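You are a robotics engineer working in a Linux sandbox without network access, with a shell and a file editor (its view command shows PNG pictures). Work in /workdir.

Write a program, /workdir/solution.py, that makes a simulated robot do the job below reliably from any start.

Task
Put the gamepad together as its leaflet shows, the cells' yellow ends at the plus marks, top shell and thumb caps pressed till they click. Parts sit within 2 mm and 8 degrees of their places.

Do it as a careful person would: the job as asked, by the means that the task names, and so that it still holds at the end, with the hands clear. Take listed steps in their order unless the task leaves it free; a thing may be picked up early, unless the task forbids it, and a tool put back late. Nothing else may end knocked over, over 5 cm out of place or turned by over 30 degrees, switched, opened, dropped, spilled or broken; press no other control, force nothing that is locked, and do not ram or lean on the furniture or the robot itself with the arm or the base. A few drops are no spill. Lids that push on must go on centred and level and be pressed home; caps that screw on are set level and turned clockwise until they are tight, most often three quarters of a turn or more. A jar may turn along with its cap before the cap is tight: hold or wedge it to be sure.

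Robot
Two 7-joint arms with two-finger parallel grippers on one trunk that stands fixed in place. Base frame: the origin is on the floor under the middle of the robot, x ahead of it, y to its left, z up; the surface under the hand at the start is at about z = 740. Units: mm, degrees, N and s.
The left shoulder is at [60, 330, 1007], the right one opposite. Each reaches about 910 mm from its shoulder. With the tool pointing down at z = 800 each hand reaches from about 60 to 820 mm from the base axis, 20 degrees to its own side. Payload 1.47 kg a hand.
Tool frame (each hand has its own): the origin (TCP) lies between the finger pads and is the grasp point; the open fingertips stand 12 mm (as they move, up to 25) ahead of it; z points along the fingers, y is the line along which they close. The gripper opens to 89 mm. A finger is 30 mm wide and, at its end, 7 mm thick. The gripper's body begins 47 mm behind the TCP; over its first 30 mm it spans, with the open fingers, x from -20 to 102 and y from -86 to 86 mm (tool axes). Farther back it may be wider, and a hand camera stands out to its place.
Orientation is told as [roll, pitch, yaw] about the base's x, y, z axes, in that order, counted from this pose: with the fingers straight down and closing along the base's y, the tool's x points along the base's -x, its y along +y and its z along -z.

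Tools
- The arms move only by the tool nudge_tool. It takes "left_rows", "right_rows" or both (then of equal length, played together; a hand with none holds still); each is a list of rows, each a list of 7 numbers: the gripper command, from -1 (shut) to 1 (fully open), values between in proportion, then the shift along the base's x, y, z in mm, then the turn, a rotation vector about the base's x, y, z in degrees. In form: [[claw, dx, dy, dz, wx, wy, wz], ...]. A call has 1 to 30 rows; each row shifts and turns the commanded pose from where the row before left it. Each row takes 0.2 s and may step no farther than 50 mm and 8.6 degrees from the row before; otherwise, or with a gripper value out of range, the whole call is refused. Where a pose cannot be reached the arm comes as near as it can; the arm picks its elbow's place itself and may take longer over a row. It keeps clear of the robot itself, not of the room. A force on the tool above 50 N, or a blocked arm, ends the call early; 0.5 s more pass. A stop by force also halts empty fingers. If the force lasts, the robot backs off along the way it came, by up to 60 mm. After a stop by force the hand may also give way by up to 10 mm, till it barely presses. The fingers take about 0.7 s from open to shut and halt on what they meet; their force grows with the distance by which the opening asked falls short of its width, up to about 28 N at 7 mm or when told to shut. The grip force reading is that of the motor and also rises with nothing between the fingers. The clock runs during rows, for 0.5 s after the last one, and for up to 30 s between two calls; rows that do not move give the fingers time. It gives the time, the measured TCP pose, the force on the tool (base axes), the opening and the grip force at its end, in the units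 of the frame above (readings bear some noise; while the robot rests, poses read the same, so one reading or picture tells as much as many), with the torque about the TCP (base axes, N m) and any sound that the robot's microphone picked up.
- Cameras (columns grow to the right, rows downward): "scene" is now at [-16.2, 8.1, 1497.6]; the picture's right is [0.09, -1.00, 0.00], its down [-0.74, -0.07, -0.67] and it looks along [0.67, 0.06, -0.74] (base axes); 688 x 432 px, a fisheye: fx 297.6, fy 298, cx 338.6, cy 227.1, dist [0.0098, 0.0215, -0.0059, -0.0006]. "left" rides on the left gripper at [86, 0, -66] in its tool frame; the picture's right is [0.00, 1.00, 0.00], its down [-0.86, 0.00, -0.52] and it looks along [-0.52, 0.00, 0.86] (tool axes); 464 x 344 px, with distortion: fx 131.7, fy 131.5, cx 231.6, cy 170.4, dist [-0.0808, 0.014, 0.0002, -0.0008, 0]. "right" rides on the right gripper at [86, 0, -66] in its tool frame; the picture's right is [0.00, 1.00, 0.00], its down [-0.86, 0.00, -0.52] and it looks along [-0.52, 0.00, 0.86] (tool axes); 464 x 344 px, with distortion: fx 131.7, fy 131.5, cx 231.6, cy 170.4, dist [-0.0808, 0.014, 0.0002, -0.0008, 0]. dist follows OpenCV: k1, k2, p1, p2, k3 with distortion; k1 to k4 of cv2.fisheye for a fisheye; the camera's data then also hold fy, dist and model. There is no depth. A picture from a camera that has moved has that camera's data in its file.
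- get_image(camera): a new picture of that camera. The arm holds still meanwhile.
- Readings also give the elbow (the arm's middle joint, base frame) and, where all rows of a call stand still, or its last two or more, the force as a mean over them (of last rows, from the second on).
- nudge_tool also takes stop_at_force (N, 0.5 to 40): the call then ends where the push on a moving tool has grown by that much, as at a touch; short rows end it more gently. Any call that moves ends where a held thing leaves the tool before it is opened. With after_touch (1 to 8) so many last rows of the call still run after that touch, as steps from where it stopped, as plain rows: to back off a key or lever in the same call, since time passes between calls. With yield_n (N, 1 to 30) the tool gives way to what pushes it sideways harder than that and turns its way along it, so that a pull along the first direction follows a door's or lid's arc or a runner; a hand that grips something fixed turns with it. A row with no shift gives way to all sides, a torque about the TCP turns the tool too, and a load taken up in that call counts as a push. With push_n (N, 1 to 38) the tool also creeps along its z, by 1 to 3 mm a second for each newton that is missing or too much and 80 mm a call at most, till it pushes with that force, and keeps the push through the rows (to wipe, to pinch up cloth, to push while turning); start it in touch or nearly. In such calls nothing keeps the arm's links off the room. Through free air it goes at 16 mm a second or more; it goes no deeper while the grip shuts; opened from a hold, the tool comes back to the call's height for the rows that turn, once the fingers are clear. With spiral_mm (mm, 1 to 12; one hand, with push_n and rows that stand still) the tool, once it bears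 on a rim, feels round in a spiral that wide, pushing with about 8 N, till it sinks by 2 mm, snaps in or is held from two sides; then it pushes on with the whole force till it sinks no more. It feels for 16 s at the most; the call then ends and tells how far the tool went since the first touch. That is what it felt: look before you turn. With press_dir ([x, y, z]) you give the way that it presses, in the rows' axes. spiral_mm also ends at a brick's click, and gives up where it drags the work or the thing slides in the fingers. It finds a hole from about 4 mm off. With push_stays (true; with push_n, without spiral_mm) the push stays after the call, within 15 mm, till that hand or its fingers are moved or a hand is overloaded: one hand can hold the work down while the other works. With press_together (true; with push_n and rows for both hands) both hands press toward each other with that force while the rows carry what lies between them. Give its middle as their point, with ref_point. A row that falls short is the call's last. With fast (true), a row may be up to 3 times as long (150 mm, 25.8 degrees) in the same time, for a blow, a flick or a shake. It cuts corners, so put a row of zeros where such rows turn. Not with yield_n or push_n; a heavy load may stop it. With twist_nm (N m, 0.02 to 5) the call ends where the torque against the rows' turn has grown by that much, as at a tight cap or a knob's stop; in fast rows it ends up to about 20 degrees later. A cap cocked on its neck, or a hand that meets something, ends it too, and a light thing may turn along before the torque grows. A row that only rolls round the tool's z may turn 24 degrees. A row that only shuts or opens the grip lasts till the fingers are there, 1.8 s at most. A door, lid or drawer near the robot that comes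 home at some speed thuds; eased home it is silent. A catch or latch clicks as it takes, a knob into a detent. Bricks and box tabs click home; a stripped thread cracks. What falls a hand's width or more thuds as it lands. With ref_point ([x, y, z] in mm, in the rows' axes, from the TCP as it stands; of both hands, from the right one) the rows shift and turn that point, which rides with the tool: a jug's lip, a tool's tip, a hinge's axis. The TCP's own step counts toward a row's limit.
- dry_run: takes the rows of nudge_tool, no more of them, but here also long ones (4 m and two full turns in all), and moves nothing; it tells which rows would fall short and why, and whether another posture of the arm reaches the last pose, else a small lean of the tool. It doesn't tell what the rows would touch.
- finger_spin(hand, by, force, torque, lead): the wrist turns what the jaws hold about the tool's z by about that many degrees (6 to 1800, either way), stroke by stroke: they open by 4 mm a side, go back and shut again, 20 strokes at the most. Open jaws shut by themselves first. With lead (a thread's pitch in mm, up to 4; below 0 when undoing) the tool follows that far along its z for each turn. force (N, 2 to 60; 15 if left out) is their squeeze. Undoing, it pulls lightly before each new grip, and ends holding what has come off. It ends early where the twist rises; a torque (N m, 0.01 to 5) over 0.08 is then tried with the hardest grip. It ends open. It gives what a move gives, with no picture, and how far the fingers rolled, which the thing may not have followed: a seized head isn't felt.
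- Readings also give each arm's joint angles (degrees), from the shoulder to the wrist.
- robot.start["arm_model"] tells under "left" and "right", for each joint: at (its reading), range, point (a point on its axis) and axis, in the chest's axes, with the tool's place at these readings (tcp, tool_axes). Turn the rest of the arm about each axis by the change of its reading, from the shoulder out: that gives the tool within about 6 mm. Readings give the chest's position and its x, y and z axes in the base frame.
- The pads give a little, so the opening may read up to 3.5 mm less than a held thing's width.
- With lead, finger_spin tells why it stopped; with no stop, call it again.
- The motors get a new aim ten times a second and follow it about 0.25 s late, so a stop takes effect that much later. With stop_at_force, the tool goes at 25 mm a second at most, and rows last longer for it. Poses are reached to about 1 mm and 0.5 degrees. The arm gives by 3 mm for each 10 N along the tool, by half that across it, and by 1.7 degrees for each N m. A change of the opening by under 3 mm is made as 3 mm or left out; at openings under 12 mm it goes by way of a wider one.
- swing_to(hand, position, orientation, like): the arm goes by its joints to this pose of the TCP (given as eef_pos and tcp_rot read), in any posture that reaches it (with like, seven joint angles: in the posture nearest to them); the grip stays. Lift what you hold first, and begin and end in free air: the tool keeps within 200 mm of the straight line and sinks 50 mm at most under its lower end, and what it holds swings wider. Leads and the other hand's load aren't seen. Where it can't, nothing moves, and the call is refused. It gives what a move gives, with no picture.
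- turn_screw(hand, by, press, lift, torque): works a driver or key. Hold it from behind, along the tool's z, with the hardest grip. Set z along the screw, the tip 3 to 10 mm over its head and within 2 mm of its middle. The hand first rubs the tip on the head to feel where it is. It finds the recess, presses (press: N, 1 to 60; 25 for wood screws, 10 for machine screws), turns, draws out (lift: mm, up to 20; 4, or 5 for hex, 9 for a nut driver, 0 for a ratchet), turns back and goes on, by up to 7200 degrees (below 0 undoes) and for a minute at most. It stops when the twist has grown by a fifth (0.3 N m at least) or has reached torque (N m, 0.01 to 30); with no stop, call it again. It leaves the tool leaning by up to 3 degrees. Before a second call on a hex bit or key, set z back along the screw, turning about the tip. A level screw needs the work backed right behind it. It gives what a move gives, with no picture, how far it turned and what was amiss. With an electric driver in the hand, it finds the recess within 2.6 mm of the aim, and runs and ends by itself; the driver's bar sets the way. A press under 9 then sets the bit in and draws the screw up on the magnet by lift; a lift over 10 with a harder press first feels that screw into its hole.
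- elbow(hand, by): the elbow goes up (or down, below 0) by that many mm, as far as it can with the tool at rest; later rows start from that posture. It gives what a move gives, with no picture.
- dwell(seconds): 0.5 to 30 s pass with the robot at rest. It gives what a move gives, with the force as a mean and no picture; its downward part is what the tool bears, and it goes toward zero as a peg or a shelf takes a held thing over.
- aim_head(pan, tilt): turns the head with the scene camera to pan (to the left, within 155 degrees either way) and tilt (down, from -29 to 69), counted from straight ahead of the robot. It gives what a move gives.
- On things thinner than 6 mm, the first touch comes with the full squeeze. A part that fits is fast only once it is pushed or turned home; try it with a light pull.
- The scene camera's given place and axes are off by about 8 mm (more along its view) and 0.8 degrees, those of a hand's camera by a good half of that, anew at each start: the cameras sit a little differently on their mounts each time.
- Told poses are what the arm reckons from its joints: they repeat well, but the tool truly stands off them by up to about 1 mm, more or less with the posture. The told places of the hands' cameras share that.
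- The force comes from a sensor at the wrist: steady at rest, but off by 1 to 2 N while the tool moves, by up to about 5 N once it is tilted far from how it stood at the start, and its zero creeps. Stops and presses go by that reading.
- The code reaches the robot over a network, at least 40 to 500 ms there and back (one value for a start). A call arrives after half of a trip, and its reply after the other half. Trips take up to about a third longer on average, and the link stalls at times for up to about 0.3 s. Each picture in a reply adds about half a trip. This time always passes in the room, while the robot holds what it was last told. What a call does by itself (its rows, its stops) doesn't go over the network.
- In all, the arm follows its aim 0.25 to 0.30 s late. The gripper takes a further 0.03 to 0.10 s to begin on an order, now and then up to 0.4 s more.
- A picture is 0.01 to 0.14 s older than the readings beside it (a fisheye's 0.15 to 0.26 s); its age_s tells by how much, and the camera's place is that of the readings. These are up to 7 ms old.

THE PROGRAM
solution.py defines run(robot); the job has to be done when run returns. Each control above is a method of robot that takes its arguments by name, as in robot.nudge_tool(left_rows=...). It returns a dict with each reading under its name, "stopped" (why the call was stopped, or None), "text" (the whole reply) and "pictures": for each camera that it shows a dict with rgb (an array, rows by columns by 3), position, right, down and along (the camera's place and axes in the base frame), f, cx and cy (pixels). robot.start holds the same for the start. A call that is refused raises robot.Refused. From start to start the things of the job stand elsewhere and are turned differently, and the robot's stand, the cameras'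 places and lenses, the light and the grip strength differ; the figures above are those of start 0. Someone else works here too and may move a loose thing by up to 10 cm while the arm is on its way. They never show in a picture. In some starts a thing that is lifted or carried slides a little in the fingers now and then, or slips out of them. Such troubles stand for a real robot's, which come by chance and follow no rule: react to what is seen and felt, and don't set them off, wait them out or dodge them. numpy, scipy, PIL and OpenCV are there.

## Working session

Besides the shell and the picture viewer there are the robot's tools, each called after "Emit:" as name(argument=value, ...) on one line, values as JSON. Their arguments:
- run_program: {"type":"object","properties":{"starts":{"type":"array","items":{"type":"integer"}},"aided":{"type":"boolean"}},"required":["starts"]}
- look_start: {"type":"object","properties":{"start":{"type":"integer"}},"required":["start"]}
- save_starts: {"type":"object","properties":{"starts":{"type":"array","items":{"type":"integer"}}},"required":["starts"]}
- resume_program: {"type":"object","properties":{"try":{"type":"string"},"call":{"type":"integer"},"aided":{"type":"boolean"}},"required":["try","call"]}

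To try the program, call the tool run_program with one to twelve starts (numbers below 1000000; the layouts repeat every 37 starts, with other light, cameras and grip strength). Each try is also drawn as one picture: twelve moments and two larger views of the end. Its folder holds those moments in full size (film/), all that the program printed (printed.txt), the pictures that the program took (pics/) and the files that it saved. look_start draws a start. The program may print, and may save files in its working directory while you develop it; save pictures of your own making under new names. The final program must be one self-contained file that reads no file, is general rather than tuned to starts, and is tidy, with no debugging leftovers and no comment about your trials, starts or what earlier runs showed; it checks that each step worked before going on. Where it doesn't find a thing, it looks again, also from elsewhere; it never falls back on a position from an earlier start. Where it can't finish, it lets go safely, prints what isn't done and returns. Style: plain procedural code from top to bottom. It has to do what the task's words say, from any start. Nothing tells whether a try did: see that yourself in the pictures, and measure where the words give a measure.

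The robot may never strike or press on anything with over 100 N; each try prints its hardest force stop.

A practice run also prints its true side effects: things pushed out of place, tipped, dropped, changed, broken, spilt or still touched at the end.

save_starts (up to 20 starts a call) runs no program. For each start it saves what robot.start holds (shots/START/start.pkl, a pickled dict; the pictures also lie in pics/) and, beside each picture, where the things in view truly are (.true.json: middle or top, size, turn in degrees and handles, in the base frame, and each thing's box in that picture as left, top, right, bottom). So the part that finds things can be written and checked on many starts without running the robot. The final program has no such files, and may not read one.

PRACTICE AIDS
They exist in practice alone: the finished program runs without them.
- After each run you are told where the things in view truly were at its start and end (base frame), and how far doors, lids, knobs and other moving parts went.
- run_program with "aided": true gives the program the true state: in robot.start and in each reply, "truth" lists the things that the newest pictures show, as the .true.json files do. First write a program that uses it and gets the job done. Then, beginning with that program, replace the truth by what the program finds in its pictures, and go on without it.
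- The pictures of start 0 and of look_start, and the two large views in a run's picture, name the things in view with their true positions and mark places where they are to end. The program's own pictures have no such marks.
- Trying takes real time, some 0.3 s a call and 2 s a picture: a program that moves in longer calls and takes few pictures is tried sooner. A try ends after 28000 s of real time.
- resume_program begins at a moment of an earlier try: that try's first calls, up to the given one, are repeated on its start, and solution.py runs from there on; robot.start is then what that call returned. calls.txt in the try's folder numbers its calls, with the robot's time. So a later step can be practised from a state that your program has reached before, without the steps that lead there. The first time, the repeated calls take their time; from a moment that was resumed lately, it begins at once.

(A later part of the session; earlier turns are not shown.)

```bash
cd /workdir && cat src/25_parts.py src/40_motion.py src/50_sight.py
```

```text
# ---------------------------------------------------------------- the parts and their places

TABLE, TRAY, PLATE = 740.0, 744.0, 748.0


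def kind(faces, level=TRAY, period=360, width=0.0, hold=(0, 0, 0), jaws=(0, 180), pitch=0.0, back=0.0,
         slides=(0,), give=2.0, spares=(), falls=(), lowest=0.0, entry=4.0, beyond=0.4, play=0.8, proud=2.4,
         snap=0.0, least=0.42, glossy=False):
    """What a kind of part looks like and how it is handled.

    level: the height at which it lies. period: the turn after which it looks the same (0: round).
    width, hold, jaws: the opening on it, the fingertips' middle and the hand's yaws, in its own frame.
    pitch, back: the hand leans forward so far and stands so far back, to keep clear of what is beside it.
    slides, give: how far the grip may lie along it, and higher up on it, where the reach or the room is short.
    spares: other points by which it can be fetched. falls: how it may lie after a fall, as (spin, tilt).
    lowest: how low the fingertips may go beside its seat. entry: how deep it goes into its seat.
    beyond: how far past its seat it is aimed, as its shadow makes the seat look nearer to the camera.
    play: its room there. proud: how high it may stand before it is pressed. snap: the force that it clicks at.
    least: the lowest score at which it is recognised. glossy: glare takes its colours, so only edges count.
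    """
    shape = mesh(faces)
    height, radius = shape["points"][:, 2].max(), np.hypot(*shape["points"][:, :2].T).max()
    return dict(faces=faces, mesh=shape, height=height, radius=radius, large=radius > 40, quarters=0,
                pivot=frame((0, 0, height / 2)), level=level, period=period, width=width, hold=hold, jaws=jaws,
                pitch=pitch, back=back, slides=slides, give=give, spares=spares, falls=falls, lowest=lowest,
                entry=entry, beyond=beyond, play=play, proud=proud, snap=snap, least=least, glossy=glossy)


ANY_SIDE = [(spin, 93) for spin in (0, 90, 180, 270)]
KINDS = {
    "fixture": kind(fixture_faces(), PLATE),
    "lower shell": kind(lower_shell_faces(), PLATE, least=0.32),
    "speaker": kind(speaker_faces(), period=0, width=18, hold=(0, 2, 1.2), jaws=(90, 270),
                    falls=[(0, 90), (0, 180)], lowest=9.4),
    "motor": kind(motor_faces(), width=20, hold=(0, 0, 6.5), falls=[*ANY_SIDE, (90, 141)], lowest=12.6, entry=6,
                  beyond=0, least=0.38),
    "cell": kind(cell_faces(), width=10.4, hold=(0, 0, 1.7), pitch=15, back=7, entry=8),
    "board": kind(board_faces(), 752, width=49.5, hold=(0, 0, -3.5), slides=(0, -10, 10, -19, 19), give=3,
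                  spares=[(-35, 0), (35, 0)], lowest=12.6, entry=5.6, proud=4.4, least=0.46, glossy=True),
    "stick module": kind(stick_faces(), width=18, hold=(0, 0.6, 5.5), falls=ANY_SIDE, beyond=1, least=0.36),
    "direction pad": kind(direction_pad_faces(), period=90, width=22.5, hold=(0, 0, 7), falls=[(0, 96), (0, 180)],
                          beyond=1.2),
    "menu strip": kind(menu_strip_faces(), period=180, width=6, hold=(0, 0, 7), falls=[(90, 96)], beyond=1,
                       least=0.36),
    "button pad": kind(button_pad_faces(), width=20, hold=(0, 0, 8), jaws=(45, 135, 225, 315),
                       falls=[*ANY_SIDE, (0, 180)], beyond=0.8, least=0.36),
    "top shell": kind(top_shell_faces(), TABLE, width=59, hold=(0, 15, 7), slides=(0, -10, 10), give=10,
                      spares=[(-58, -28), (58, -28)], entry=26, proud=3.8, snap=22),
    "thumb cap": kind(thumb_cap_faces(), period=0, width=18, hold=(0, 0, 7), falls=[(0, 90), (0, 180)],
                      entry=7.5, play=0.45, proud=4, snap=18),
}
FINGER = mesh(finger_faces())

# The leaflet's steps: name, kind, what it goes on, and where on that.
STEPS = (
    ("speaker", "speaker", "lower shell", (0, 1.7, FLOOR)),
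    ("left motor", "motor", "lower shell", (-57.5, -26.45, FLOOR)),
    ("right motor", "motor", "lower shell", (57.5, -26.45, FLOOR)),
    ("left cell", "cell", "lower shell", (-27.4, 24.6, FLOOR)),
    ("right cell", "cell", "lower shell", (26.6, 24.6, FLOOR)),
    ("board", "board", "lower shell", (0, 15.6, POSTS)),
    ("left stick", "stick module", "board", (-19, -11.6, BOARD_TOP)),
    ("right stick", "stick module", "board", (19, -11.6, BOARD_TOP)),
    ("direction pad", "direction pad", "board", (-49, 7.8, BOARD_TOP)),
    ("menu strip", "menu strip", "board", (0, 15.4, BOARD_TOP)),
    ("button pad", "button pad", "board", (49, 7.9, BOARD_TOP)),
    ("top shell", "top shell", "lower shell", (0, 0, RIM)),
    ("left cap", "thumb cap", "left stick", (-1.0, 0, 16.8)),
    ("right cap", "thumb cap", "right stick", (-0.3, 0, 16.8)),
)


def new_thing(name, pose=None):
    return dict(KINDS[name], kind=name, pose=pose, hand=None)


def tumbled(name):
    """Models of the part as it may lie after a fall, tilted about y by one or two quarter turns."""
    usual, ways = new_thing(name), []
    for spin, tilt in usual["falls"]:
        turn = frame(yaw=spin, turn=(0, tilt, 0))
        points = carry(turn, usual["mesh"]["points"])
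        low, high = points.min(0), points.max(0)
        faces = moved(usual["faces"], frame(-np.r_[(low + high)[:2] / 2, low[2]]) @ turn)
        way = kind(faces, period=usual["period"] if tilt == 180 else 360, least=usual["least"])
        ways.append({**usual, **way, "quarters": tilt // 90})
    return ways


# ---------------------------------------------------------------- moving the hands
# A hand's pose here has z up when the fingers point down; they close along its y, its camera is at -x.

SIDE = {"left": 1, "right": -1}
ASIDE = {hand: frame((430, 340 * side, 910), 90 * side) for hand, side in SIDE.items()}
FULL_STRETCH = 646.0


def order(rig, control, **arguments):
    reply = getattr(rig.robot, control)(**arguments)
    if "left_eef_pos" in reply:
        rig.reading = reply
    for line in reply["text"].splitlines():
        if line.startswith("heard"):
            rig.clicked = (rig.clicked or "snap" in line or "click" in line) and "pop" not in line
    return reply


def hand_pose(rig, hand):
    pose = frame(np.subtract(rig.reading[hand + "_eef_pos"], (0, 0, rig.zero[hand])))
    pose[:3, :3] = Rotation.from_euler("xyz", rig.reading[hand + "_tcp_rot"], degrees=True).as_matrix()
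    return pose


def opening(rig, hand):
    return rig.reading[hand + "_grip_width"]


def tip_drop(width):
    """How far the fingertips stand ahead of the TCP at this opening."""
    return float(np.interp(width, (0, 10, 18, 24, 35, 55, 70, 88.5), (24.4, 25.1, 25.3, 25, 24.5, 22.1, 18.7, 12.4)))


def tip_corners(width):
    return np.array([(x, side * (width / 2 + y), -tip_drop(width))
                     for x in (-14, 14) for y in (0, 7) for side in (-1, 1)])


def from_shoulder(hand, point):
    return np.asarray(point[:3], float) - (60, 330 * SIDE[hand], 1007)


def bearing(hand, point):
    offset = from_shoulder(hand, point)
    return np.degrees(np.arctan2(offset[1], offset[0]))


def stretch(hand, pose):
    """How far the arm has to stretch, from the shoulder to the wrist, for this pose."""
    wrist = from_shoulder(hand, pose[:3, 3] + 246.7 * pose[:3, 2])
    along = wrist @ pose[:3, 2]
    return np.hypot(along, norm(wrist - along * pose[:3, 2]) - 76)


def lean_and_yaw(pose):
    axis = np.cross((0, 0, 1), pose[:3, 2])
    lean = axis / max(norm(axis), 1e-9) * tilt_of(pose)
    return lean, yaw_of(frame(turn=-lean) @ pose)


def twist(hand, pose):
    """The wrist's turn from its middle. It can't pass 180 degrees, where the camera faces the shoulder."""
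    return wrap(lean_and_yaw(pose)[1] - bearing(hand, pose[:3, 3]) - 180)


def reachable(hand, pose):
    return stretch(hand, pose) <= FULL_STRETCH and abs(twist(hand, pose)) <= 155


def within_reach(hand, pose):
    """The pose, leant back about the TCP as far as the arm needs."""
    outward = np.radians(bearing(hand, pose[:3, 3]))
    for lean in range(0, 26):
        leant = frame(turn=lean * np.array([np.sin(outward), -np.cos(outward), 0])) @ pose
        leant[:3, 3] = pose[:3, 3]
        if stretch(hand, leant) <= FULL_STRETCH + 0.5:
            break
    return leant


def shifted(pose, x=0.0, y=0.0, z=0.0):
    return frame((x, y, z)) @ pose


def send(rig, hand, rows, **options):
    """Play rows of shifts and turns. Gives the robot's reason if it stopped early."""
    rows = [[rig.claw[hand], *map(float, row)] for row in rows]
    for first in range(0, len(rows), 30):
        reply = order(rig, "nudge_tool", **{hand + "_rows": rows[first:first + 30]}, **options)
        if reply["stopped"]:
            rig.knocks += "passed its limit" in reply["stopped"]
            if rig.knocks > 2:
                rig.knocks = 0
                raise RuntimeError("the hands keep running into something")
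            return reply["stopped"]
    return None


def move(rig, hand, *goals, step=45.0, **options):
    """Go through these poses in straight lines. Gives the robot's reason if it stopped early."""
    rows, last = [], rig.aim[hand]
    for goal in goals:
        ends = [np.r_[pose[:3, 3], lean_and_yaw(pose)[0], bearing(hand, pose[:3, 3]) + 180 + twist(hand, pose)]
                for pose in (last, goal)]
        change = ends[1] - ends[0]
        count = int(max(norm(change[:3]) / step, norm(change[3:]) / 8)) + 1
        for share in np.arange(1, count + 1) / count:
            now = ends[0] + share * change
            pose = frame(now[:3], now[6], now[3:6])
            rows.append([*(pose[:3, 3] - last[:3, 3]), *turn_of(pose @ inv(last))])
            last = pose
    stopped = send(rig, hand, rows + [[0] * 6] * (not options), **options)
    # The joints come to rest in small steps round their aim, so one reading only partly corrects it.
    miss = inv(last) @ hand_pose(rig, hand)
    share = 1.0 if stopped or norm(miss[:3, 3]) > 2.5 else 0.25
    rig.aim[hand] = last @ frame(share * miss[:3, 3], turn=share * turn_of(miss))
    return stopped


def rise(rig, hand, height):
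    """The hand's aim, raised to at least this height."""
    return within_reach(hand, shifted(rig.aim[hand], z=max(height - rig.aim[hand][2, 3], 0)))


def arrived(rig, hand, pose):
    return norm(hand_pose(rig, hand)[:3, 3] - pose[:3, 3]) < 10


def push(rig, hand, force, shifts):
    """Press along the fingers while the hand makes these level shifts."""
    send(rig, hand, [[*shift, 0, 0, 0, 0] for shift in shifts], push_n=force)
    rig.aim[hand] = shifted(rig.aim[hand], *np.sum(shifts, 0), hand_pose(rig, hand)[2, 3] - rig.aim[hand][2, 3])


def set_claw(rig, hand, width):
    rig.claw[hand] = float(np.clip(width / 44.5 - 1, -1, 1))


def grip(rig, hand, width):
    set_claw(rig, hand, width)
    send(rig, hand, [[0] * 6])
    return opening(rig, hand)


def swing_aside(rig, hand):
    """Go to the hand's resting place by the joints, ending with the elbow up."""
    pose = ASIDE[hand]
    turn, heading = twist(hand, pose) * SIDE[hand], bearing(hand, pose[:3, 3]) * SIDE[hand]
    move(rig, hand, rise(rig, hand, 880))
    try:
        order(rig, "swing_to", hand=hand, position=pose[:3, 3].tolist(), orientation=[0, 0, yaw_of(pose)],
              like=[float(-heading), 15, 0, 105, 0, 65, float(turn)])
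        rig.aim[hand] = hand_pose(rig, hand)
    except rig.robot.Refused:
        move(rig, hand, pose)


def park(rig, hand):
    """Take the hand out of the way. Tells whether it got there."""
    move(rig, hand, rise(rig, hand, 880), ASIDE[hand])
    if not arrived(rig, hand, ASIDE[hand]):
        swing_aside(rig, hand)
    return arrived(rig, hand, ASIDE[hand])


def take_turn(rig, hand):
    """Let this hand work, with the other one out of its way."""
    if rig.working != hand and not park(rig, rig.working):
        raise RuntimeError(f"the {rig.working} hand can't get out of the way")
    rig.working = hand


# ---------------------------------------------------------------- looking with the hand cameras

def camera_pose(picture):
    pose = frame(picture["position"])
    pose[:3, :3] = Rotation.from_matrix(np.c_[picture["right"], picture["down"], picture["along"]]).as_matrix()
    return pose


def look(rig, hand):
    picture = order(rig, "get_image", camera=hand)["pictures"][hand]
    width = opening(rig, hand)
    fingers = [dict(mesh=FINGER, hand=hand, pose=frame(yaw=yaw) @ frame((0, width / 2, -tip_drop(width))))
               for yaw in (0, 180)]
    return dict(hand=hand, image=balanced(picture["rgb"]), tool=hand_pose(rig, hand),
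                camera=rig.camera[hand], fingers=fingers, others=[])


def viewpoint(rig, hand, point, yaw, height, back=0.0):
    """The hand's pose that puts its camera this high over the point and this far back from it."""
    pose = frame(point, yaw) @ frame((-back, 0, height) - rig.camera[hand]["mount"][:3, 3])
    return within_reach(hand, shifted(pose, z=max(skyline(rig) + 32 - pose[2, 3], 0)))


def skyline(rig):
    """The height of the tallest thing that the hands pass over."""
    return max([TRAY + 25] + [thing["pose"][2, 3] + thing["height"] for thing in rig.built.values()])


def travel(rig, hand, goal, hanging=26.0, step=45.0):
    """Go up, across and down, with whatever hangs under the TCP clear of the things."""
    safe = skyline(rig) + hanging + 6
    way = within_reach(hand, shifted(goal, z=max(safe - goal[2, 3], 0))), goal
    stopped = move(rig, hand, rise(rig, hand, safe), *way, step=step)
    if not stopped and not arrived(rig, hand, goal) and reachable(hand, goal):
        swing_aside(rig, hand)
        move(rig, hand, *way, step=step)


def scenery(rig, subject):
    """The parts already in place that may show near the subject."""
    return [thing for thing in rig.built.values()
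            if thing is not subject and (subject["hand"] or apart(thing, subject) < 130)]


def level(pose):
    return frame(pose[:3, 3], lean_and_yaw(pose)[1])


def follow(rig, views, host, held=(), hidden=False):
    """Measure anew where a part of the assembly is, only lengthwise if it is mostly hidden. The rest goes along."""
    before = host["pose"] = level(host["pose"])
    spread = (1.5, 0, 0, 0, 0, 0) if hidden else (1.5, 1.5, 0.1, 0.12, 0.12, 1)
    fit(views, [(host, spread)], [*scenery(rig, host), *held])
    change = level(shifted(host["pose"], z=before[2, 3] - host["pose"][2, 3])) @ inv(before)
    host["pose"] = before
    for thing in rig.built.values():
        thing["pose"] = change @ thing["pose"]


def calibrate(rig, hand):
    """Find where the camera truly sits, from views of the lower shell and a touch on its fixture.

    Gives the views, or None if they don't agree.
    """
    lower, fixture = rig.built["lower shell"], rig.built["fixture"]
    views = []
    take_turn(rig, hand)
    set_claw(rig, hand, 89)
    for yaw, back in ((-90, 15), (180, 70), (180, 5), (90, 75), (90, 15)):
        travel(rig, hand, viewpoint(rig, hand, lower["pose"][:3, 3], yaw * SIDE[hand], 135, back))
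        views.append(look(rig, hand))
    loose = (20, 20, 0, 0.3, 0.3, 10)
    mount = rig.camera[hand]["mount"]
    if np.mean(fit(views, [(lower, loose), (fixture, loose)], scales=(4, 2), mount=(6, 6, 8, 1, 1, 1))) < 0.5:
        rig.camera[hand]["mount"] = mount
        return None
    spot = frame(carry(fixture["pose"], (0, -42, tip_drop(0))), 90 * SIDE[hand])
    set_claw(rig, hand, 0)
    travel(rig, hand, shifted(spot, z=6))
    if move(rig, hand, shifted(spot, z=-10), step=1.2, stop_at_force=3):
        push(rig, hand, 3, np.zeros((6, 2)))
        error = hand_pose(rig, hand)[2, 3] - spot[2, 3]
        rig.zero[hand] += error
        rig.aim[hand] = hand_pose(rig, hand)
        for view in views:
            view["tool"] = shifted(view["tool"], z=-error)
    move(rig, hand, shifted(spot, z=45))
    loose = (2, 2, 0, 0.3, 0.3, 2)
    fit(views, [(lower, loose), (fixture, loose)], mount=(3, 3, 3, 1, 1, 1))
    for thing in (lower, fixture):
        thing["pose"] = level(thing["pose"])
    return views
```

```bash
cd /workdir && cat src/10_geom.py src/30_vision.py; cat dev/hooks.py; ls dev runs | head -150
```

```text
"""Puts the gamepad together.

The hand cameras find each part by matching a drawn model of it to the picture. The part is lowered
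into its seat by touch, looked at, and felt or pressed home with the shut fingertips.
"""
from itertools import product
from types import SimpleNamespace

import cv2
import numpy as np
from scipy.spatial.transform import Rotation


# ---------------------------------------------------------------- poses

def frame(at=(0, 0, 0), yaw=0.0, turn=(0, 0, 0)):
    """A 4 x 4 pose: turned by yaw about z, then by a rotation vector, then shifted."""
    pose = np.eye(4)
    pose[:3, :3] = (Rotation.from_rotvec(turn, degrees=True)
                    * Rotation.from_euler("z", yaw, degrees=True)).as_matrix()
    pose[:3, 3] = at
    return pose


def carry(pose, points):
    return np.asarray(points, float) @ pose[:3, :3].T + pose[:3, 3]


def inv(pose):
    return np.linalg.inv(pose)


def turn_of(pose):
    return Rotation.from_matrix(pose[:3, :3]).as_rotvec(degrees=True)


def yaw_of(pose):
    return np.degrees(np.arctan2(pose[1, 0], pose[0, 0]))


def tilt_of(pose):
    return np.degrees(np.arccos(np.clip(pose[2, 2], -1, 1)))


def wrap(angle, period=360.0):
    return (angle + period / 2) % period - period / 2


def norm(vector):
    return float(np.linalg.norm(vector))


def distance(thing, point):
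    return norm(thing["pose"][:2, 3] - point[:2])


def apart(one, other):
    return distance(one, other["pose"][:3, 3])


# ---------------------------------------------------------------- shapes
# A face is (loops, colour); its first loop runs anticlockwise seen from outside.

def circle(x, y, radius, start=0.0, end=360.0):
    steps = max(3, round(abs(end - start) / 360 * np.clip(2.2 * radius + 6, 10, 32)))
    angles = np.radians(np.linspace(start, end, steps + 1))[:-1 if end - start == 360 else None]
    return np.c_[x + radius * np.cos(angles), y + radius * np.sin(angles)]


def oblong(x, y, half_x, half_y, cut=0.0):
    """A rectangle, with its far right corner cut off if asked."""
    corner = [(half_x, half_y - cut), (half_x - cut, half_y)] if cut else [(half_x, half_y)]
    return np.array([(-half_x, -half_y), (half_x, -half_y), *corner, (-half_x, half_y)]) + (x, y)


def grown(outline, by):
    edges = np.roll(outline, -1, 0) - outline
    after = edges[:, ::-1] * (1, -1) / np.linalg.norm(edges, axis=1, keepdims=True)
    before = np.roll(after, 1, 0)
    return outline + by * (before + after) / (1 + (before * after).sum(1, keepdims=True))


def raised(outline, z):
    return np.c_[outline, np.full(len(outline), z)]


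def flat(outline, z, colour, holes=()):
    return [([raised(loop, z) for loop in (outline, *holes)], colour)]


def swept(outline, profile, colour):
    """Walls that follow an outline; the profile lists (growth, z), up the outside first."""
    faces = []
    for (grow0, z0), (grow1, z1) in zip(profile, profile[1:]):
        low, high = grown(outline, grow0), grown(outline, grow1)
        if z0 == z1:
            faces += flat(low, z0, colour, [high])
            continue
        low, high = raised(low, z0), raised(high, z1)
        faces += [([np.array([low[i - 1], low[i], high[i], high[i - 1]])], colour)
                  for i in range(len(low))]
    return faces


def solid(outline, profile, colour, top=None):
    under = [([raised(grown(outline, profile[0][0]), profile[0][1])[::-1]], colour)]
    lid = flat(grown(outline, profile[-1][0]), profile[-1][1], top or colour)
    return under + swept(outline, profile, colour) + lid


def block(outline, z0, z1, colour, top=None):
    return solid(outline, [(0, z0), (0, z1)], colour, top)


def moved(faces, pose):
    return [([carry(pose, loop) for loop in loops], colour) for loops, colour in faces]


def mesh(faces):
    """Pack faces for drawing. Long edges are split, as the lens bends them."""
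    points, spans, normals, count = [], [], [], 0
    for loops, _ in faces:
        normal = np.cross(loops[0], np.roll(loops[0], -1, 0)).sum(0)
        normals.append(normal / norm(normal))
        spans.append([])
        for loop in loops:
            for a, b in zip(loop, np.roll(loop, -1, 0)):
                pieces = int(norm(b - a) // 9) + 1
                points += [a + (b - a) * i / pieces for i in range(pieces)]
            spans[-1].append((count, len(points)))
            count = len(points)
    return dict(points=np.array(points), spans=spans, normals=np.array(normals),
                first=np.array([span[0][0] for span in spans]),
                colours=np.array([colour for _, colour in faces], np.float32),
                polish=np.array([POLISHED.index(colour) + 1 if colour in POLISHED else 0 for _, colour in faces]))


# ---------------------------------------------------------------- drawing and fitting
# A body is a dict: mesh, pose, hand (None, or the hand in whose frame the pose is) and
# pivot (the frame, within the body, along and about whose axes a fit moves it).
# A view is a dict: hand, image, tool (pose), camera (lens, mount and blur, shared by views),
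# fingers (as bodies) and others (loose parts that have been recognised in it).

FINE = 3            # drawn points per pixel, each way
CLEAR_ROWS = 228    # rows below this one show the gripper's links and body
PATCH = 8


def new_camera(picture, mount):
    lens = np.array([[picture["f"], 0, picture["cx"]], [0, picture["fy"], picture["cy"]], [0, 0, 1]])
    dist = np.array(picture["dist"], float)
    height, width = picture["rgb"].shape[:2]
    grid = np.dstack(np.meshgrid(np.arange(width), np.arange(height))).astype(np.float32)
    rays = cv2.undistortPointsIter(grid.reshape(-1, 1, 2), lens, dist, None, None, (1, 30, 0))
    rays = cv2.resize(rays.reshape(height, width, 2), None, fx=FINE, fy=FINE)
    return dict(lens=lens, dist=dist, mount=mount, blur=0.8, width=width,
                ray_x=rays[..., 0].copy(), ray_y=rays[..., 1].copy())


def project(camera, points):
    """Pixels of points given in the camera's frame."""
    k1, k2, p1, p2, k3 = camera["dist"]
    depth = np.maximum(points[..., 2], 1.0)
    x, y = points[..., 0] / depth, points[..., 1] / depth
    r2 = np.minimum(x * x + y * y, 9.0)
    scale = 1 + r2 * (k1 + r2 * (k2 + r2 * k3))
    bent = np.stack([x * scale + 2 * p1 * x * y + p2 * (r2 + 2 * x * x),
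                     y * scale + 2 * p2 * x * y + p1 * (r2 + 2 * y * y)], -1)
    return bent * np.diag(camera["lens"])[:2] + camera["lens"][:2, 2]


def balanced(rgb):
    """Scale the colours so that the bench's pale surfaces read about 1."""
    pixels = rgb[:CLEAR_ROWS:3, ::3].reshape(-1, 3).astype(np.float32)
    level = pixels.min(1)
    pale = pixels[(level >= np.percentile(level, 80)) & (level <= np.percentile(level, 95))]
    return rgb.astype(np.float32) / np.maximum(np.median(pale, 0), 1)


def seen_pose(view, body):
    """The body's pose in the camera's frame."""
    in_tool = body["pose"] if body["hand"] else inv(view["tool"]) @ body["pose"]
    return inv(view["camera"]["mount"]) @ in_tool


def openness(view, body):
    """1 for a body in the open, 0 for one close under the hand."""
    return float(np.interp(norm(carry(view["camera"]["mount"], seen_pose(view, body)[:3, 3])), (65, 85), (0, 1)))


def window(view, bodies, scale):
    """The part of the picture that holds these bodies, as left, top, right, bottom."""
    points = np.vstack([carry(seen_pose(view, body), body["mesh"]["points"]) for body in bodies])
    pixels = project(view["camera"], points[points[:, 2] > 10])
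    if not len(pixels):
        return None
    low = np.maximum(pixels.min(0) - 8 * scale, 0) // scale * scale
    high = np.minimum(pixels.max(0) + 8 * scale, (view["camera"]["width"], CLEAR_ROWS)) // scale * scale
    return (*low.astype(int), *high.astype(int)) if (high - low).min() >= PATCH * scale else None


def draw(view, bodies, box):
    """Colour, nearness (1 / depth) and body number of every drawn point in the box."""
    left, top, right, bottom = (FINE * edge for edge in box)
    camera = view["camera"]
    ray_x, ray_y = camera["ray_x"][top:bottom, left:right], camera["ray_y"][top:bottom, left:right]
    near = np.zeros(ray_x.shape, np.float32)
    face_at = np.zeros(ray_x.shape, np.int32)
    colours, owners, metals = [np.zeros((1, 3), np.float32)], [[-1]], [[0]]
    for number, body in enumerate(bodies):
        shape, pose = body["mesh"], seen_pose(view, body)
        points, normals = carry(pose, shape["points"]), shape["normals"] @ pose[:3, :3].T
        offsets = (normals * points[shape["first"]]).sum(1)
        pixels = np.clip((project(camera, points) + 0.5) * FINE - 0.5 - (left, top), -9999, 9999)
        low = np.maximum(np.minimum.reduceat(pixels, shape["first"]), 0).astype(int)
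        high = np.minimum(np.maximum.reduceat(pixels, shape["first"]) + 2, near.shape[::-1]).astype(int)
        ahead = np.maximum.reduceat(points[:, 2], shape["first"]) > 15
        shown = (offsets < -0.5) & (high > low).all(1) & ahead
        pixels, base = np.round(pixels * 16).astype(np.int32), sum(map(len, colours))
        for face in np.flatnonzero(shown):
            (x0, y0), (x1, y1) = low[face], high[face]
            mask = np.zeros((y1 - y0, x1 - x0), np.uint8)
            corner = np.int32((16 * x0, 16 * y0))
            cv2.fillPoly(mask, [pixels[a:b] - corner for a, b in shape["spans"][face]], 1, shift=4)
            a, b, c = (normals[face] / offsets[face]).tolist()
            here = a * ray_x[y0:y1, x0:x1] + b * ray_y[y0:y1, x0:x1] + c
            mask = (here > near[y0:y1, x0:x1]) & mask.view(bool)
            np.copyto(near[y0:y1, x0:x1], here, where=mask)
            np.copyto(face_at[y0:y1, x0:x1], base + face, where=mask)
        up = normals @ (view["tool"] @ camera["mount"])[2, :3]
        colours.append(shape["colours"] * np.float32(0.6 + 0.4 * up)[:, None])
        owners.append([number] * len(up))
        metals.append((shape["polish"] + number * len(POLISHED)) * (shape["polish"] > 0))
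    colours, metals = np.vstack(colours), np.concatenate(metals)
    image, seen = view["image"][box[1]:box[3], box[0]:box[2]], face_at[1::FINE, 1::FINE]
    # Polished metal is as bright as what it mirrors, and pale where it glares: both are taken from the picture.
    for metal in set(metals[np.unique(seen)]) - {0}:
        number, finish = divmod(metal - 1, len(POLISHED))
        where = metals[seen] == metal
        ratio = np.median(image[where] / colours[seen[where]], 0)
        gain = np.clip(ratio[0], 0.15 + 0.3 * openness(view, bodies[number]), 1.2)
        palest = (1, 1.25, 2.5) if POLISHED[finish] in (BRASS, BRASS_SIDE) else 1
        colours[metals == metal] *= np.clip(ratio, gain, gain * np.array(palest))
    colours[0] = np.median(image[seen == 0], 0) if (seen == 0).any() else 1
    return colours[face_at], near, np.concatenate(owners)[face_at]


def softened(image, view, scale):
    sigma = view["camera"]["blur"] if scale == 1 else 0.8
    return cv2.GaussianBlur(image, (0, 0), sigma).reshape(*image.shape[:2], -1)


def shrunk(image, by):
    return cv2.resize(image, (image.shape[1] // by, image.shape[0] // by), interpolation=cv2.INTER_AREA)


def slopes(view, bodies, box, scale, drawing, motions):
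    """How the drawn picture changes with each motion: (body number or None for the camera, axis)."""
    colour, near, owner = drawing
    camera, step = view["camera"], FINE * scale
    result = np.zeros((near.shape[0] // step, near.shape[1] // step, 3, len(motions)), np.float32)
    for across, (down, right) in enumerate(((0, 1), (1, 0))):
        jump = colour[down:, right:] - colour[:len(near) - down, :near.shape[1] - right]
        rows, cols = np.nonzero(jump[..., 1])
        jump = jump[rows, cols]
        later = near[rows + down, cols + right] > near[rows, cols]
        rows, cols = rows + down * later, cols + right * later
        at = (rows + FINE * box[1], cols + FINE * box[0])
        points = np.c_[camera["ray_x"][at], camera["ray_y"][at], np.ones(len(rows))] / near[rows, cols, None]
        start, flow = project(camera, points)[:, across], np.zeros((len(rows), len(motions)), np.float32)
        pull = np.stack([project(camera, points + 0.1 * axis)[:, across] - start for axis in np.eye(3)], 1) / 0.1
        for column, (number, axis) in enumerate(motions):
            pose = np.eye(4) if number is None else seen_pose(view, bodies[number]) @ bodies[number]["pivot"]
            along = pose[:3, axis % 3]
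            shift = along if axis < 3 else np.radians(np.cross(along, points - pose[:3, 3]))
            flow[:, column] = (pull * shift).sum(1) * (-1 if number is None else owner[rows, cols] == number)
        change = jump[:, :, None] * flow[:, None, :] * (-1 / (step * scale))
        np.add.at(result, (rows // step, cols // step), change)
    return softened(result.reshape(*result.shape[:2], -1), view, scale).reshape(result.shape)


def patches(image, keep=None):
    cut = np.lib.stride_tricks.sliding_window_view(image, (PATCH, PATCH), (0, 1))[::PATCH // 2, ::PATCH // 2]
    return cut if keep is None else cut[keep].reshape(-1, *cut.shape[2:-2], PATCH * PATCH)


def compare(view, bodies, subjects, motions, scale):
    """Set the drawing against the picture, patch by patch, each with a gain and offset of its own.

    Gives the normal equations for the motions, and how well the subjects' edges agree (0 to 1).
    """
    box = window(view, bodies[:subjects], scale)
    nothing = np.zeros((len(motions),) * 2), np.zeros(len(motions)), 0.0
    if box is None:
        return nothing
    drawing = draw(view, bodies, box)
    model = softened(shrunk(drawing[0], FINE * scale), view, scale)
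    image = view["image"][box[1]:box[3], box[0]:box[2]]
    if scale > 1:
        image = softened(shrunk(image, scale), view, scale)
    slope = slopes(view, bodies, box, scale, drawing, motions)
    cover = shrunk(np.float32((drawing[2] >= 0) & (drawing[2] < subjects)), FINE * scale)
    keep = ((patches(np.abs(slope).max((2, 3)))[..., 2:-2, 2:-2].max((2, 3)) > 0.004 / scale)
            & (patches(cover).mean((2, 3)) > 0.1))
    if keep.sum() < 3:
        return nothing
    model, image, slope = patches(model, keep), patches(image, keep), patches(slope, keep)
    expected = np.clip(image.mean((1, 2)) / model.mean((1, 2)), 0.4, 1.5)[:, None, None]
    model, image, slope = (part - part.mean(-1, keepdims=True) for part in (model, image, slope))
    stiffness = 0.05
    power = (model * model).sum(-1, keepdims=True) + stiffness
    gain = ((model * image).sum(-1, keepdims=True) + stiffness * expected) / power
    gain = np.maximum(gain, 0.15)
    miss = image - gain * model
    slope = gain[..., None] * (slope - model[:, :, None] * ((slope @ model[..., None]) / power[..., None]))
    weight = 1 / (0.02 ** 2 + (miss * miss).mean((1, 2))) / 60
    slope = np.moveaxis(slope, 2, 1).reshape(len(weight), len(motions), -1)
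    normal = np.tensordot(weight, slope @ slope.transpose(0, 2, 1), 1)
    force = weight @ (slope @ miss.reshape(len(weight), -1, 1))[..., 0]
    strength = (model * model).sum((1, 2))
    match = (model * image).sum((1, 2)) / np.sqrt(strength * ((image * image).sum((1, 2)) + 0.1 * strength + 1e-6))
    return normal, force, float(np.average(match, weights=np.sqrt(strength) + 1e-6))


def fit(views, loose, scenery=(), scales=(2, 1), mount=None):
    """Move the loose bodies, given as (body, six spreads in mm and degrees), onto the pictures.

    With mount (six spreads), the camera's place on the hand is fitted too.
    Gives the agreement in each view, from 0 to 1.
    """
    bodies = [body for body, _ in loose] + list(scenery)
    spreads = [(number, spread) for number, (_, spread) in enumerate(loose)] + [(None, mount or ())]
    motions = [(number, axis) for number, spread in spreads for axis in np.flatnonzero(spread)]
    prior = np.diag([1 / value ** 2 for _, spread in spreads for value in spread if value])
    travelled, parts = np.zeros(len(motions)), []
    for scale in scales:
        for _ in range(8):
            parts = [compare(view, bodies + view["fingers"], len(loose), motions, scale) for view in views]
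            normal, force, _ = (sum(values) for values in zip(*parts))
            step = np.linalg.solve(normal + prior, force - prior @ travelled)
            travelled += step
            for number, _ in spreads:
                change = np.zeros(6)
                for value, (owner, axis) in zip(step, motions):
                    change[axis] += value * (owner == number)
                change = frame(change[:3], turn=change[3:])
                if number is None:
                    views[0]["camera"]["mount"] = views[0]["camera"]["mount"] @ change
                else:
                    body = bodies[number]
                    body["pose"] = body["pose"] @ body["pivot"] @ change @ inv(body["pivot"])
            if np.abs(step).max() < 0.06 * scale ** 2:
                break
    return [agreement for *_, agreement in parts]




# ================= dev hooks
import pickle, time as _time
np.set_printoptions(precision=2, suppress=True, linewidth=200)
_N=[0];_T0=_time.time();_LOG=open('log.txt','w');_QUIET=[0]
def note(*a): print(*a,file=_LOG,flush=True)
def P(pose): return f"[{pose[0,3]:.1f} {pose[1,3]:.1f} {pose[2,3]:.1f} | {lean_and_yaw(pose)[0][0]:.1f} {lean_and_yaw(pose)[0][1]:.1f} {lean_and_yaw(pose)[1]:.1f}]"
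def _pv(v): return dict(hand=v['hand'],pic=v['n'],tool=v['tool'],mount=v['camera']['mount'].copy(),width=v['width'])
_fit=fit
def fit(views,loose,scenery=(),scales=(2,1),mount=None):
    k=dict(scales=scales,mount=mount)
    if _QUIET[0]: return _fit(views,loose,scenery,**k)
    b0=[b['pose'].copy() for b,_ in loose]
    pk=lambda b:dict(kind=b.get('kind'),way=b.get('way'),pose=b['pose'].copy(),hand=b['hand'],pivot=b['pivot'].copy())
    rec=dict(views=[_pv(v) for v in views],loose=[(pk(b),s) for b,s in loose],scenery=[pk(b) for b in scenery],k=k)
    a=_fit(views,loose,scenery,**k);_N[0]+=1
    pickle.dump(rec,open(f'fit{_N[0]:03d}.pkl','wb'))
    note(f"   fit{_N[0]:03d} {np.round(a,2)}",*[f"{b.get('kind')}{' held' if b['hand'] else ''} {P(b['pose'])} d{np.r_[(inv(p@b['pivot'])@b['pose']@b['pivot'])[:3,3],turn_of(inv(p@b['pivot'])@b['pose']@b['pivot'])].round(1).tolist()}" for (b,_),p in zip(loose,b0)])
    return a
_judge=judge
def judge(views,thing,*a,**k):
    r=_judge(views,thing,*a,**k)
    if not _QUIET[0]: note(f'      JUDGE {r:.2f}')
    return r
_search=search
def search(rig,views,model,level):
    _QUIET[0]=1;t=best_first(_search(rig,views,model,level));_QUIET[0]=0
    if _RIVAL[0] or (model['quarters'] and not t): return t
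    note('   SEARCH',model['kind']+' q%d'%model['quarters']*bool(model['quarters']),[v['n'] for v in views],*([P(t[0]['pose']),len(t),round(t[0]['score']/t[0]['least'],2)] if t else ['none']));return t
_RIVAL=[0];_mistaken=mistaken
def mistaken(rig,view,part):
    _RIVAL[0]=1;r=_mistaken(rig,view,part);_RIVAL[0]=0
    note('   RIVALS',r,[(t['kind'],*t['pose'][:2,3].round().tolist()) for t in view['others']]);return r
_tumbled=tumbled
def tumbled(name): return [dict(w,way=i) for i,w in enumerate(_tumbled(name))]
_confirm=confirm
def confirm(rig,view,guesses):
    n0=_N[0]+1;r=_confirm(rig,view,guesses);g=best_first(guesses)
    note('   CONFIRM',f'f{n0+[id(x) for x in guesses].index(id(g[0]))}','ok' if r else 'no',f"q{g[0]['quarters']}",*carry(g[0]['pose'],(0,0,g[0]['height']/2)).round().astype(int),f"{lean_and_yaw(g[0]['pose'])[1]:.0f}/{tilt_of(g[0]['pose']):.0f}",*[f"{trust(x):.1f}"+'q%d'%x['quarters']*(x['quarters']!=g[0]['quarters']) for x in g[:3]]);return r
_look=look
def look(rig,hand):
    v=_look(rig,hand);v['n']=_CALLS[0];v['width']=opening(rig,hand);v['truth']=_LAST.get('truth')
    pickle.dump(dict(pic=_LAST['pic'],truth=v['truth'],view=_pv(v)),open(f'pic{_CALLS[0]:03d}.pkl','wb'))
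    if _KIND[1]:
        for t in v['truth'] or []:
            s=f"{np.round(t['centre']).astype(int).tolist()} yaw {t['yaw']} tilt {t['tilt']} z {t['foot_top_z']}"
            if t['name']==_NAMES[_KIND[0]] and s not in _SEEN: _SEEN.add(s);note('   TRUE',v['n'],s)
    return v
_KIND=[None,0];_SEEN=set()
_NAMES={'speaker':'speaker','motor':'rumble motor','cell':'battery cell','board':'gamepad board','stick module':'plug-in stick module','direction pad':'direction pad','menu strip':'menu key strip','button pad':'button pad','top shell':'top shell','thumb cap':'red thumb cap'}
_locate=locate
def locate(rig,kind,near=None,astray=False):
    _KIND[:]=kind,astray
    r=_locate(rig,kind,near,astray);_KIND[1]=0;return r
_order=order;_LAST={};_CALLS=[0]
def order(rig,control,**k):
    r=_order(rig,control,**k);_CALLS[0]+=1
    if control=='get_image':
        _LAST['pic']=r['pictures'][k['camera']];_LAST['truth']=r.get('truth');return r
    h='left' if 'left_rows' in k or k.get('hand')=='left' else 'right'
    opt={a:b for a,b in k.items() if 'rows' not in a};heard=[l for l in r.get('text','').split('\n') if l.startswith('heard')]
    rows=k.get(h+'_rows',[])
    if (opt and control=='nudge_tool') or r.get('stopped') or heard or (len(rows)==1 and not any(rows[0][1:])):
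        note(f"  c{_CALLS[0]} {P(hand_pose(rig,h))} F{r[h+'_wrist_force']} w{opening(rig,h)}",opt or '',*heard,(r.get('stopped') or '').replace('the force on the tool changed by as much as was asked; the commanded pose now lies on the row\'s line, as far along as the tool got','touch')[:200])
    return r
def dump(rig):
    pickle.dump(dict(claw=rig.claw,aim=rig.aim,zero=rig.zero,working=rig.working,spare=rig.spare,survey=[_pv(v) for v in rig.survey],mount={h:c['mount'] for h,c in rig.camera.items()},built={n:(b['kind'],b['pose']) for n,b in rig.built.items()}),open(f'state{_CALLS[0]:03d}.pkl','wb'))
_put_in=put_in
def put_in(rig,kind,host,place):
    name=[n for n,*_ in STEPS if n not in rig.built][0]
    note('STEP',name,'call',_CALLS[0],'t',rig.reading['time_s'],'real',round(_time.time()-_T0));dump(rig)
    r=_put_in(rig,kind,host,place)
    if r is None: note('FAILED',name)
    return r
dev:
a.pkl
a.png
ab.py
aided.py
b.pkl
b.png
ba.py
ba2.py
base.py
bm.py
bm2.py
bm3.py
bm4.py
bm5.py
c.png
cam.py
capa.py
capb.py
capx.py
crops.py
cs.py
drop.py
dv.py
ed.py
eh.py
ev.py
exp1.py
hooks.py
hp.py
hy.py
inhand.py
lib.py
mL.npy
mR.npy
models_v.py
mos.py
motors.pkl
mv.py
mx.py
my.py
my2.py
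my3.py
my4.py
o_motor.py
o_stick.py
res.py
sd.py
sh2.py
sh3.py
shape.py
show.py
sm.py
so.py
spk.py
stats.py
stats2.py
t1.py
t10.py
t11.py
t2.log
t2.py
t3.log
t3.py
t4.py
t5.py
t6.py
t7.py
t8.py
t9.py
tf.py
th.py
th2.py
th3.py
ti.py
ti2.py
ti3.py
tm.py
tm2.py
tob.py
topx.py
tp.py
ts.pkl
ts.py
ts2.py
ts3.py
ts4.py
ts5.py
ty.py
tz.py
ver.py
vf.py
vk.py
vk2.py
vm.py
vq.py
vw.py

runs:
002_start1
004_start0
005_start0
006_start2
007_start2
008_start2
009_start2
010_start2
010_start3
010_start4
011_start10
011_start2
011_start21
011_start7
012_start21
013_start21
014_start21
015_start2
016_start2
017_start2
018_start10
019_start10
020_start13
020_start17
020_start21
020_start25
020_start30
020_start4
021_start17
022_start17
023_start17
024_start41
024_start50
024_start54
024_start62
025_start41
025_start50
025_start54
025_start62
026_start41
026_start50
026_start54
026_start62
027_start5
027_start50
027_start6
027_start62
028_start11
028_start12
028_start14
028_start62
```

```bash
cd /workdir && cat src/35_search.py && cat dev/so.py && cat dev/ver.py && cat dev/th3.py
```

```text
# ---------------------------------------------------------------- finding a thing in a picture

def tints(rgb):
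    """Colour as two ratios and a weaker brightness, so that shade matters little."""
    red, green, blue = np.moveaxis(np.log(rgb + np.float32(0.08)), -1, 0)
    return np.dstack([red - green, blue - (red + green) / 2, (red + green + blue) / 5])


def from_above(view, middle, half, cell):
    """The picture laid onto a level plane round this point, with x along its columns and y along its rows."""
    steps = np.arange(-half, half + 1) * cell
    ground = np.dstack([*np.meshgrid(steps, steps), np.zeros((len(steps),) * 2)]) + middle
    eye = view["tool"] @ view["camera"]["mount"]
    pixels = np.float32(project(view["camera"], carry(inv(eye), ground)))
    blur = 0.4 * cell * view["camera"]["lens"][0, 0] / (eye[2, 3] - middle[2])
    image = cv2.GaussianBlur(view["image"][:CLEAR_ROWS], (0, 0), blur)
    inside = ((pixels > 0) & (pixels < image.shape[1::-1])).all(2)
    return cv2.remap(image, pixels, None, cv2.INTER_LINEAR, borderMode=cv2.BORDER_REPLICATE), inside, ground


def top_view(thing, cell):
    """The thing's colours and height, seen from straight above."""
    shape, half = thing["mesh"], int(thing["radius"] / cell) + 4
    canvas = np.zeros((FINE * (2 * half + 1),) * 2 + (4,), np.float32)
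    pixels = np.int32(np.round(16 * ((shape["points"][:, :2] / cell + half + 0.5) * FINE - 0.5)))
    heights = np.maximum.reduceat(shape["points"][:, 2], shape["first"])
    for face in np.argsort(heights):
        if shape["normals"][face, 2] > 0.05:
            cv2.fillPoly(canvas, [pixels[a:b] for a, b in shape["spans"][face]],
                         (*shape["colours"][face].tolist(), heights[face]), shift=4)
    return canvas


def heights(things, points):
    """The height of these things, or else of the table, at and just round these points."""
    result = np.full(points.shape[:-1], TABLE)
    for thing in things:
        canvas = cv2.dilate(top_view(thing, 1.0)[..., 3], np.ones((3 * FINE, 3 * FINE)))
        at = np.clip(carry(inv(thing["pose"]), points) * FINE + len(canvas) / 2, 0, len(canvas) - 1).astype(int)
        top = canvas[at[..., 1], at[..., 0]]
        result = np.maximum(result, (top + thing["pose"][2, 3]) * (top > 0))
    return result


def candidates(view, thing, level, allowed):
    """Scores and poses at which the thing's top view explains the picture better than a plain ground."""
    cell = max(thing["radius"] / 16, 2.0)
    canvas = top_view(thing, cell)
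    height = canvas[..., 3][canvas[..., 3] > 0].mean()
    canvas[..., 3] = canvas[..., 3] > 0
    eye = (view["tool"] @ view["camera"]["mount"])[:3, 3]
    sweep = eye[2] - level
    image, inside, ground = from_above(view, (*eye[:2], level + height), int((sweep + thing["radius"]) / cell), cell)
    image = tints(image)
    image = np.dstack([image, (image ** 2).sum(2)])
    yaws, scores = np.arange(0, thing["period"] or 1, 10), []
    for yaw in yaws:
        turn = cv2.getRotationMatrix2D(((len(canvas) - 1) / 2,) * 2, -float(yaw), 1)
        turned = cv2.GaussianBlur(shrunk(cv2.warpAffine(canvas, turn, canvas.shape[:2]), FINE), (0, 0), 0.6)
        colour, cover = tints(turned[..., :3] / (turned[..., 3:] + 1e-4)), turned[..., 3] ** 2
        ring = np.float32(cv2.dilate(cover, np.ones((5, 5))) > 0.5) * (cover < 0.05)
        cover, ring = cover / cover.sum(), ring / ring.sum()
        within, around = (cv2.filter2D(image, -1, weights) for weights in (cover, ring))
        plain, mean = around[..., :3], np.tensordot(cover, colour, 2)
        power = within[..., 3] + (cover * (colour ** 2).sum(2)).sum()
        miss = power - 2 * sum(cv2.filter2D(image[..., i], -1, cover * colour[..., i]) for i in range(3))
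        contrast = power - 2 * (plain * (within[..., :3] + mean - plain)).sum(2)
        clutter = around[..., 3] - (plain ** 2).sum(2)
        scores.append((1 - (miss + 0.5 * clutter) / (contrast + 0.5 * clutter + 0.01)) * inside)
    scores = np.array(scores) * allowed(ground) * (np.linalg.norm(ground[..., :2] - eye[:2], axis=2) < sweep)
    found = []
    while len(found) < 8 and scores.max() > 0.35:
        turn, row, column = np.unravel_index(scores.argmax(), scores.shape)
        found.append((scores.max(), frame((*ground[row, column, :2], level), yaws[turn])))
        near = np.linalg.norm(ground - ground[row, column], axis=2) < 4 + thing["radius"]
        alike = np.abs(wrap(yaws - yaws[turn], thing["period"] or 360)) < 50
        scores[:, near] *= 0.95 * ~alike[:, None]
    return found


def likeness(view, thing, others=()):
    """How well the thing's colours match the picture, and end, where it is taken to be: from 0 to 1."""
    box = window(view, [thing], 1)
    if box is None:
        return 0.0
    colour, _, owner = draw(view, [thing, *others, *view["fingers"]], box)
    colour[owner == 0] *= 0.55 + 0.45 * openness(view, thing)
    model = tints(softened(shrunk(colour, FINE), view, 1))
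    image = tints(view["image"][box[1]:box[3], box[0]:box[2]])
    cover = shrunk(np.float32(owner == 0), FINE) > 0.5
    ring = (cv2.dilate(np.uint8(cover), np.ones((9, 9))) > 0) & ~cover
    if cover.sum() < 20:
        return 0.0
    plain, beyond = np.median(image[ring], 0), (image - model)[ring][:, :2]
    model, image = model[cover] - plain, image[cover] - plain
    hue = model[:, :2].mean(0)
    spill = np.maximum((beyond - np.median(beyond, 0)) @ hue / (norm(hue) + 0.05), 0)
    miss = ((model - image) ** 2).sum() + 2 * (spill ** 2).sum()
    return float(1 - miss / ((model ** 2).sum() + (image ** 2).sum() + 0.03 * model.size))


def weight_yaw(view, motor):
    """A motor's yaw, told by the long axis of its half-round brass weight. None where glare hides the brass."""
    top = carry(motor["pose"], (0, 0, motor["height"]))
    image, _, ground = from_above(view, top, 28, 0.45)
    spots, yellow = (ground - top) @ (1, 1j, 0), image @ (0.5, 0.5, -1)
    yellow -= np.median(yellow[abs(spots) > 11])
    if np.percentile(yellow, 85) < 0.15:
        return None
    share = np.clip(2.5 * yellow / np.percentile(yellow, 90) - 0.75, 0, 1) * (abs(spots) < 11.5)
    axis = np.angle((share * (spots - np.average(spots, weights=share + 1e-9)) ** 2).sum(), deg=True) / 2
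    return yaw_of(motor["pose"]) + wrap(axis - yaw_of(motor["pose"]), 180)


def judge(views, thing, spreads, others=(), scales=(2, 1)):
    """Fit the thing to the pictures and score it by its edges and colours. Gives the trust by the last one."""
    spreads = (*spreads[:5], spreads[5] * bool(thing["period"]))
    scores = fit(views, [(thing, spreads)], others, scales)
    if not thing["glossy"]:
        scores = [score * max(likeness(view, thing, others), 0) ** 2 for score, view in zip(scores, views)]
    thing["score"] = np.mean(scores)
    return scores[-1] / thing["least"]


def trust(thing):
    """1 for a thing that is barely recognised."""
    return thing["score"] / thing["least"]
# only the steps that needed a recovery, and the motors' true yaw at the end
import subprocess,sys,re
out=subprocess.run(['python3','/workdir/dev/sm.py',*sys.argv[1:]],capture_output=True,text=True).stdout
for l in out.split('\n'):
    n=len(re.findall(r' t-?\d',l))
    if l.startswith('=='): print(l[:60])
    elif re.search('NOSEAT|NOLIFT|DROP|rejected|laid|STOP|THUD|FAILED',l) or n>(12 if 'cap' in l else 2) or l.count('yaw')>1 or len(re.findall(r' p-?\d',l))>2: print(l[:420])
# usage: ver.py run out.png : top views of the stages of each (clean) try: inner parts, keys, the end
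import sys,glob,json,os,numpy as np,cv2
def top(f,c,z,half=(62,88),px=2.2):
    j=json.load(open(f[:-4]+'.json'));im=cv2.imread(f)
    u,v=np.meshgrid(np.arange(-half[1],half[1],1/px),np.arange(-half[0],half[0],1/px))
    P=np.dstack([c[0]-v,c[1]-u,np.full(u.shape,z)])-j['position'];R=np.array([j['right'],j['down'],j['along']])
    K=np.array([[j['f'],0,j['cx']],[0,j['fy'],j['cy']],[0,0,1]]);Q=(P@R.T).reshape(-1,1,3)
    if j['model']=='fisheye': p=cv2.fisheye.projectPoints(Q,np.zeros(3),np.zeros(3),K,np.array(j['dist']))[0]
    else: p=cv2.projectPoints(Q,np.zeros(3),np.zeros(3),K,np.array(j['dist'],float))[0]
    return cv2.remap(im,p.reshape(*u.shape,2).astype(np.float32),None,cv2.INTER_CUBIC)
rows=[]
for run in sorted(glob.glob(f'/workdir/runs/{sys.argv[1]}*')):
    pics=[(f,np.array(json.load(open(f[:-4]+'.json'))['position'])) for f in sorted(glob.glob(run+'/pics/*.png')) if not f.split('/')[-1].startswith('000')]
    x,y=pics[8][1][:2];c=np.median([p[:2] for f,p in pics[7:12]],0)
    c=np.array([min((530.5,580.5,630.5,680.5),key=lambda a:abs(a-c[0])),min((-69.5,-19.5,30.5,80.5),key=lambda a:abs(a-c[1]))])
    over=[(f,p) for f,p in pics[15:] if abs(p[0]-c[0])<45 and abs(p[1]-c[1])<75 and p[2]>860]
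    def white(f): t=top(f,c,781,(20,30),1).astype(float);return t.min(2).mean()/np.percentile(cv2.imread(f)[:228].min(2),88)
    def green(f): t=top(f,c+(16,0),764,(18,55),1).astype(float);return np.mean(t[...,1]>1.25*t[...,2])
    near=lambda f,p,d:np.hypot(*(p[:2]-c-d))
    k=next((i for i,(f,p) in enumerate(over) if green(f)>0.12),len(over))
    a=min(over[max(k-3,0):k],key=lambda o:near(*o,(25,-20)))
    m=next((i for i,(f,p) in enumerate(over) if i>k and white(f)>0.6),len(over))
    b=min(over[max(m-3,k):m] or over[-1:],key=lambda o:near(*o,(0,-10)))
    last=over[-1]
    row=np.vstack([top(a[0],c,756),top(b[0],c,775),top(last[0],c,785)])
    cv2.putText(row,run.split('start')[-1],(4,18),0,0.7,(0,255,255),2);rows.append(row)
while len(rows)%5: rows.append(np.zeros_like(rows[0]))
for i in range(0,len(rows),5): cv2.imwrite(sys.argv[2].replace('.png',f'{i//5}.png'),np.hstack(rows[i:i+5]))
from ab import *
R={}
PR={'now':(0.4,0.3,0.7,1,1.5,0.7),'notilt':(0.4,0.3,0.7,0,0,0.7),'flat':(0.4,0.3,0,0,0,0.7),'tight':(0.1,0.1,0.1,0.05,0.05,0.1),'none':None}
for run,name,f,pics in inserts(sys.argv[2:]):
    _,kd,hn,place=[s for s in STEPS if s[0]==name][0]
    if kd not in sys.argv[1].split(',') and sys.argv[1]!='all': continue
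    try: V,L,S,k=loadfit(f)
    except Exception as e: continue
    host=L[0][0];part=[s for s in S if s['hand']][0];v=V[0]
    rig=SimpleNamespace(built={i:s for i,s in enumerate([host]+[s for s in S if not s['hand']])})
    tp=true_of(pics,v['n'],NAMES[kd],(v['tool']@part['pose'])[:3,3],0);th=true_of(pics,v['n'],NAMES[host['kind']],host['pose'][:3,3],0)
    if not tp or not th: continue
    def err():
        pp=v['tool']@part['pose'];X=level(v['tool'])[:3,:3].T
        a=np.r_[(X@(tp['centre']-carry(pp,(0,0,part['height']/2)))),wrap(tp['yaw']-yaw_of(pp),part['period'] or 1e-3),tilt_of(pp)-tp['tilt']]
        b=np.r_[(X@(th['centre']-host['pose'][:3,3]))[:2],wrap(th['yaw']-yaw_of(host['pose']))]
        return np.r_[a,a[[0,1,3]]-b]
    g=part['pose'].copy()
    R.setdefault((kd,'nofollow'),[]).append(err())
    follow(rig,V,host,[part])
    for nm,pr in PR.items():
        part['pose']=g.copy()
        if pr: fit(V,[(part,pr)],scenery(rig,part))
        R.setdefault((kd,nm),[]).append(err())
np.set_printoptions(precision=2,suppress=True,linewidth=200)
for kd,r in R.items():
    r=np.array(r);m=r.mean(0);s=r.std(0)
    print(f'{kd[0]:10s}{kd[1]:9s}',len(r),'part',m[:5],s[:5],'aim',m[5:],s[5:])
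```

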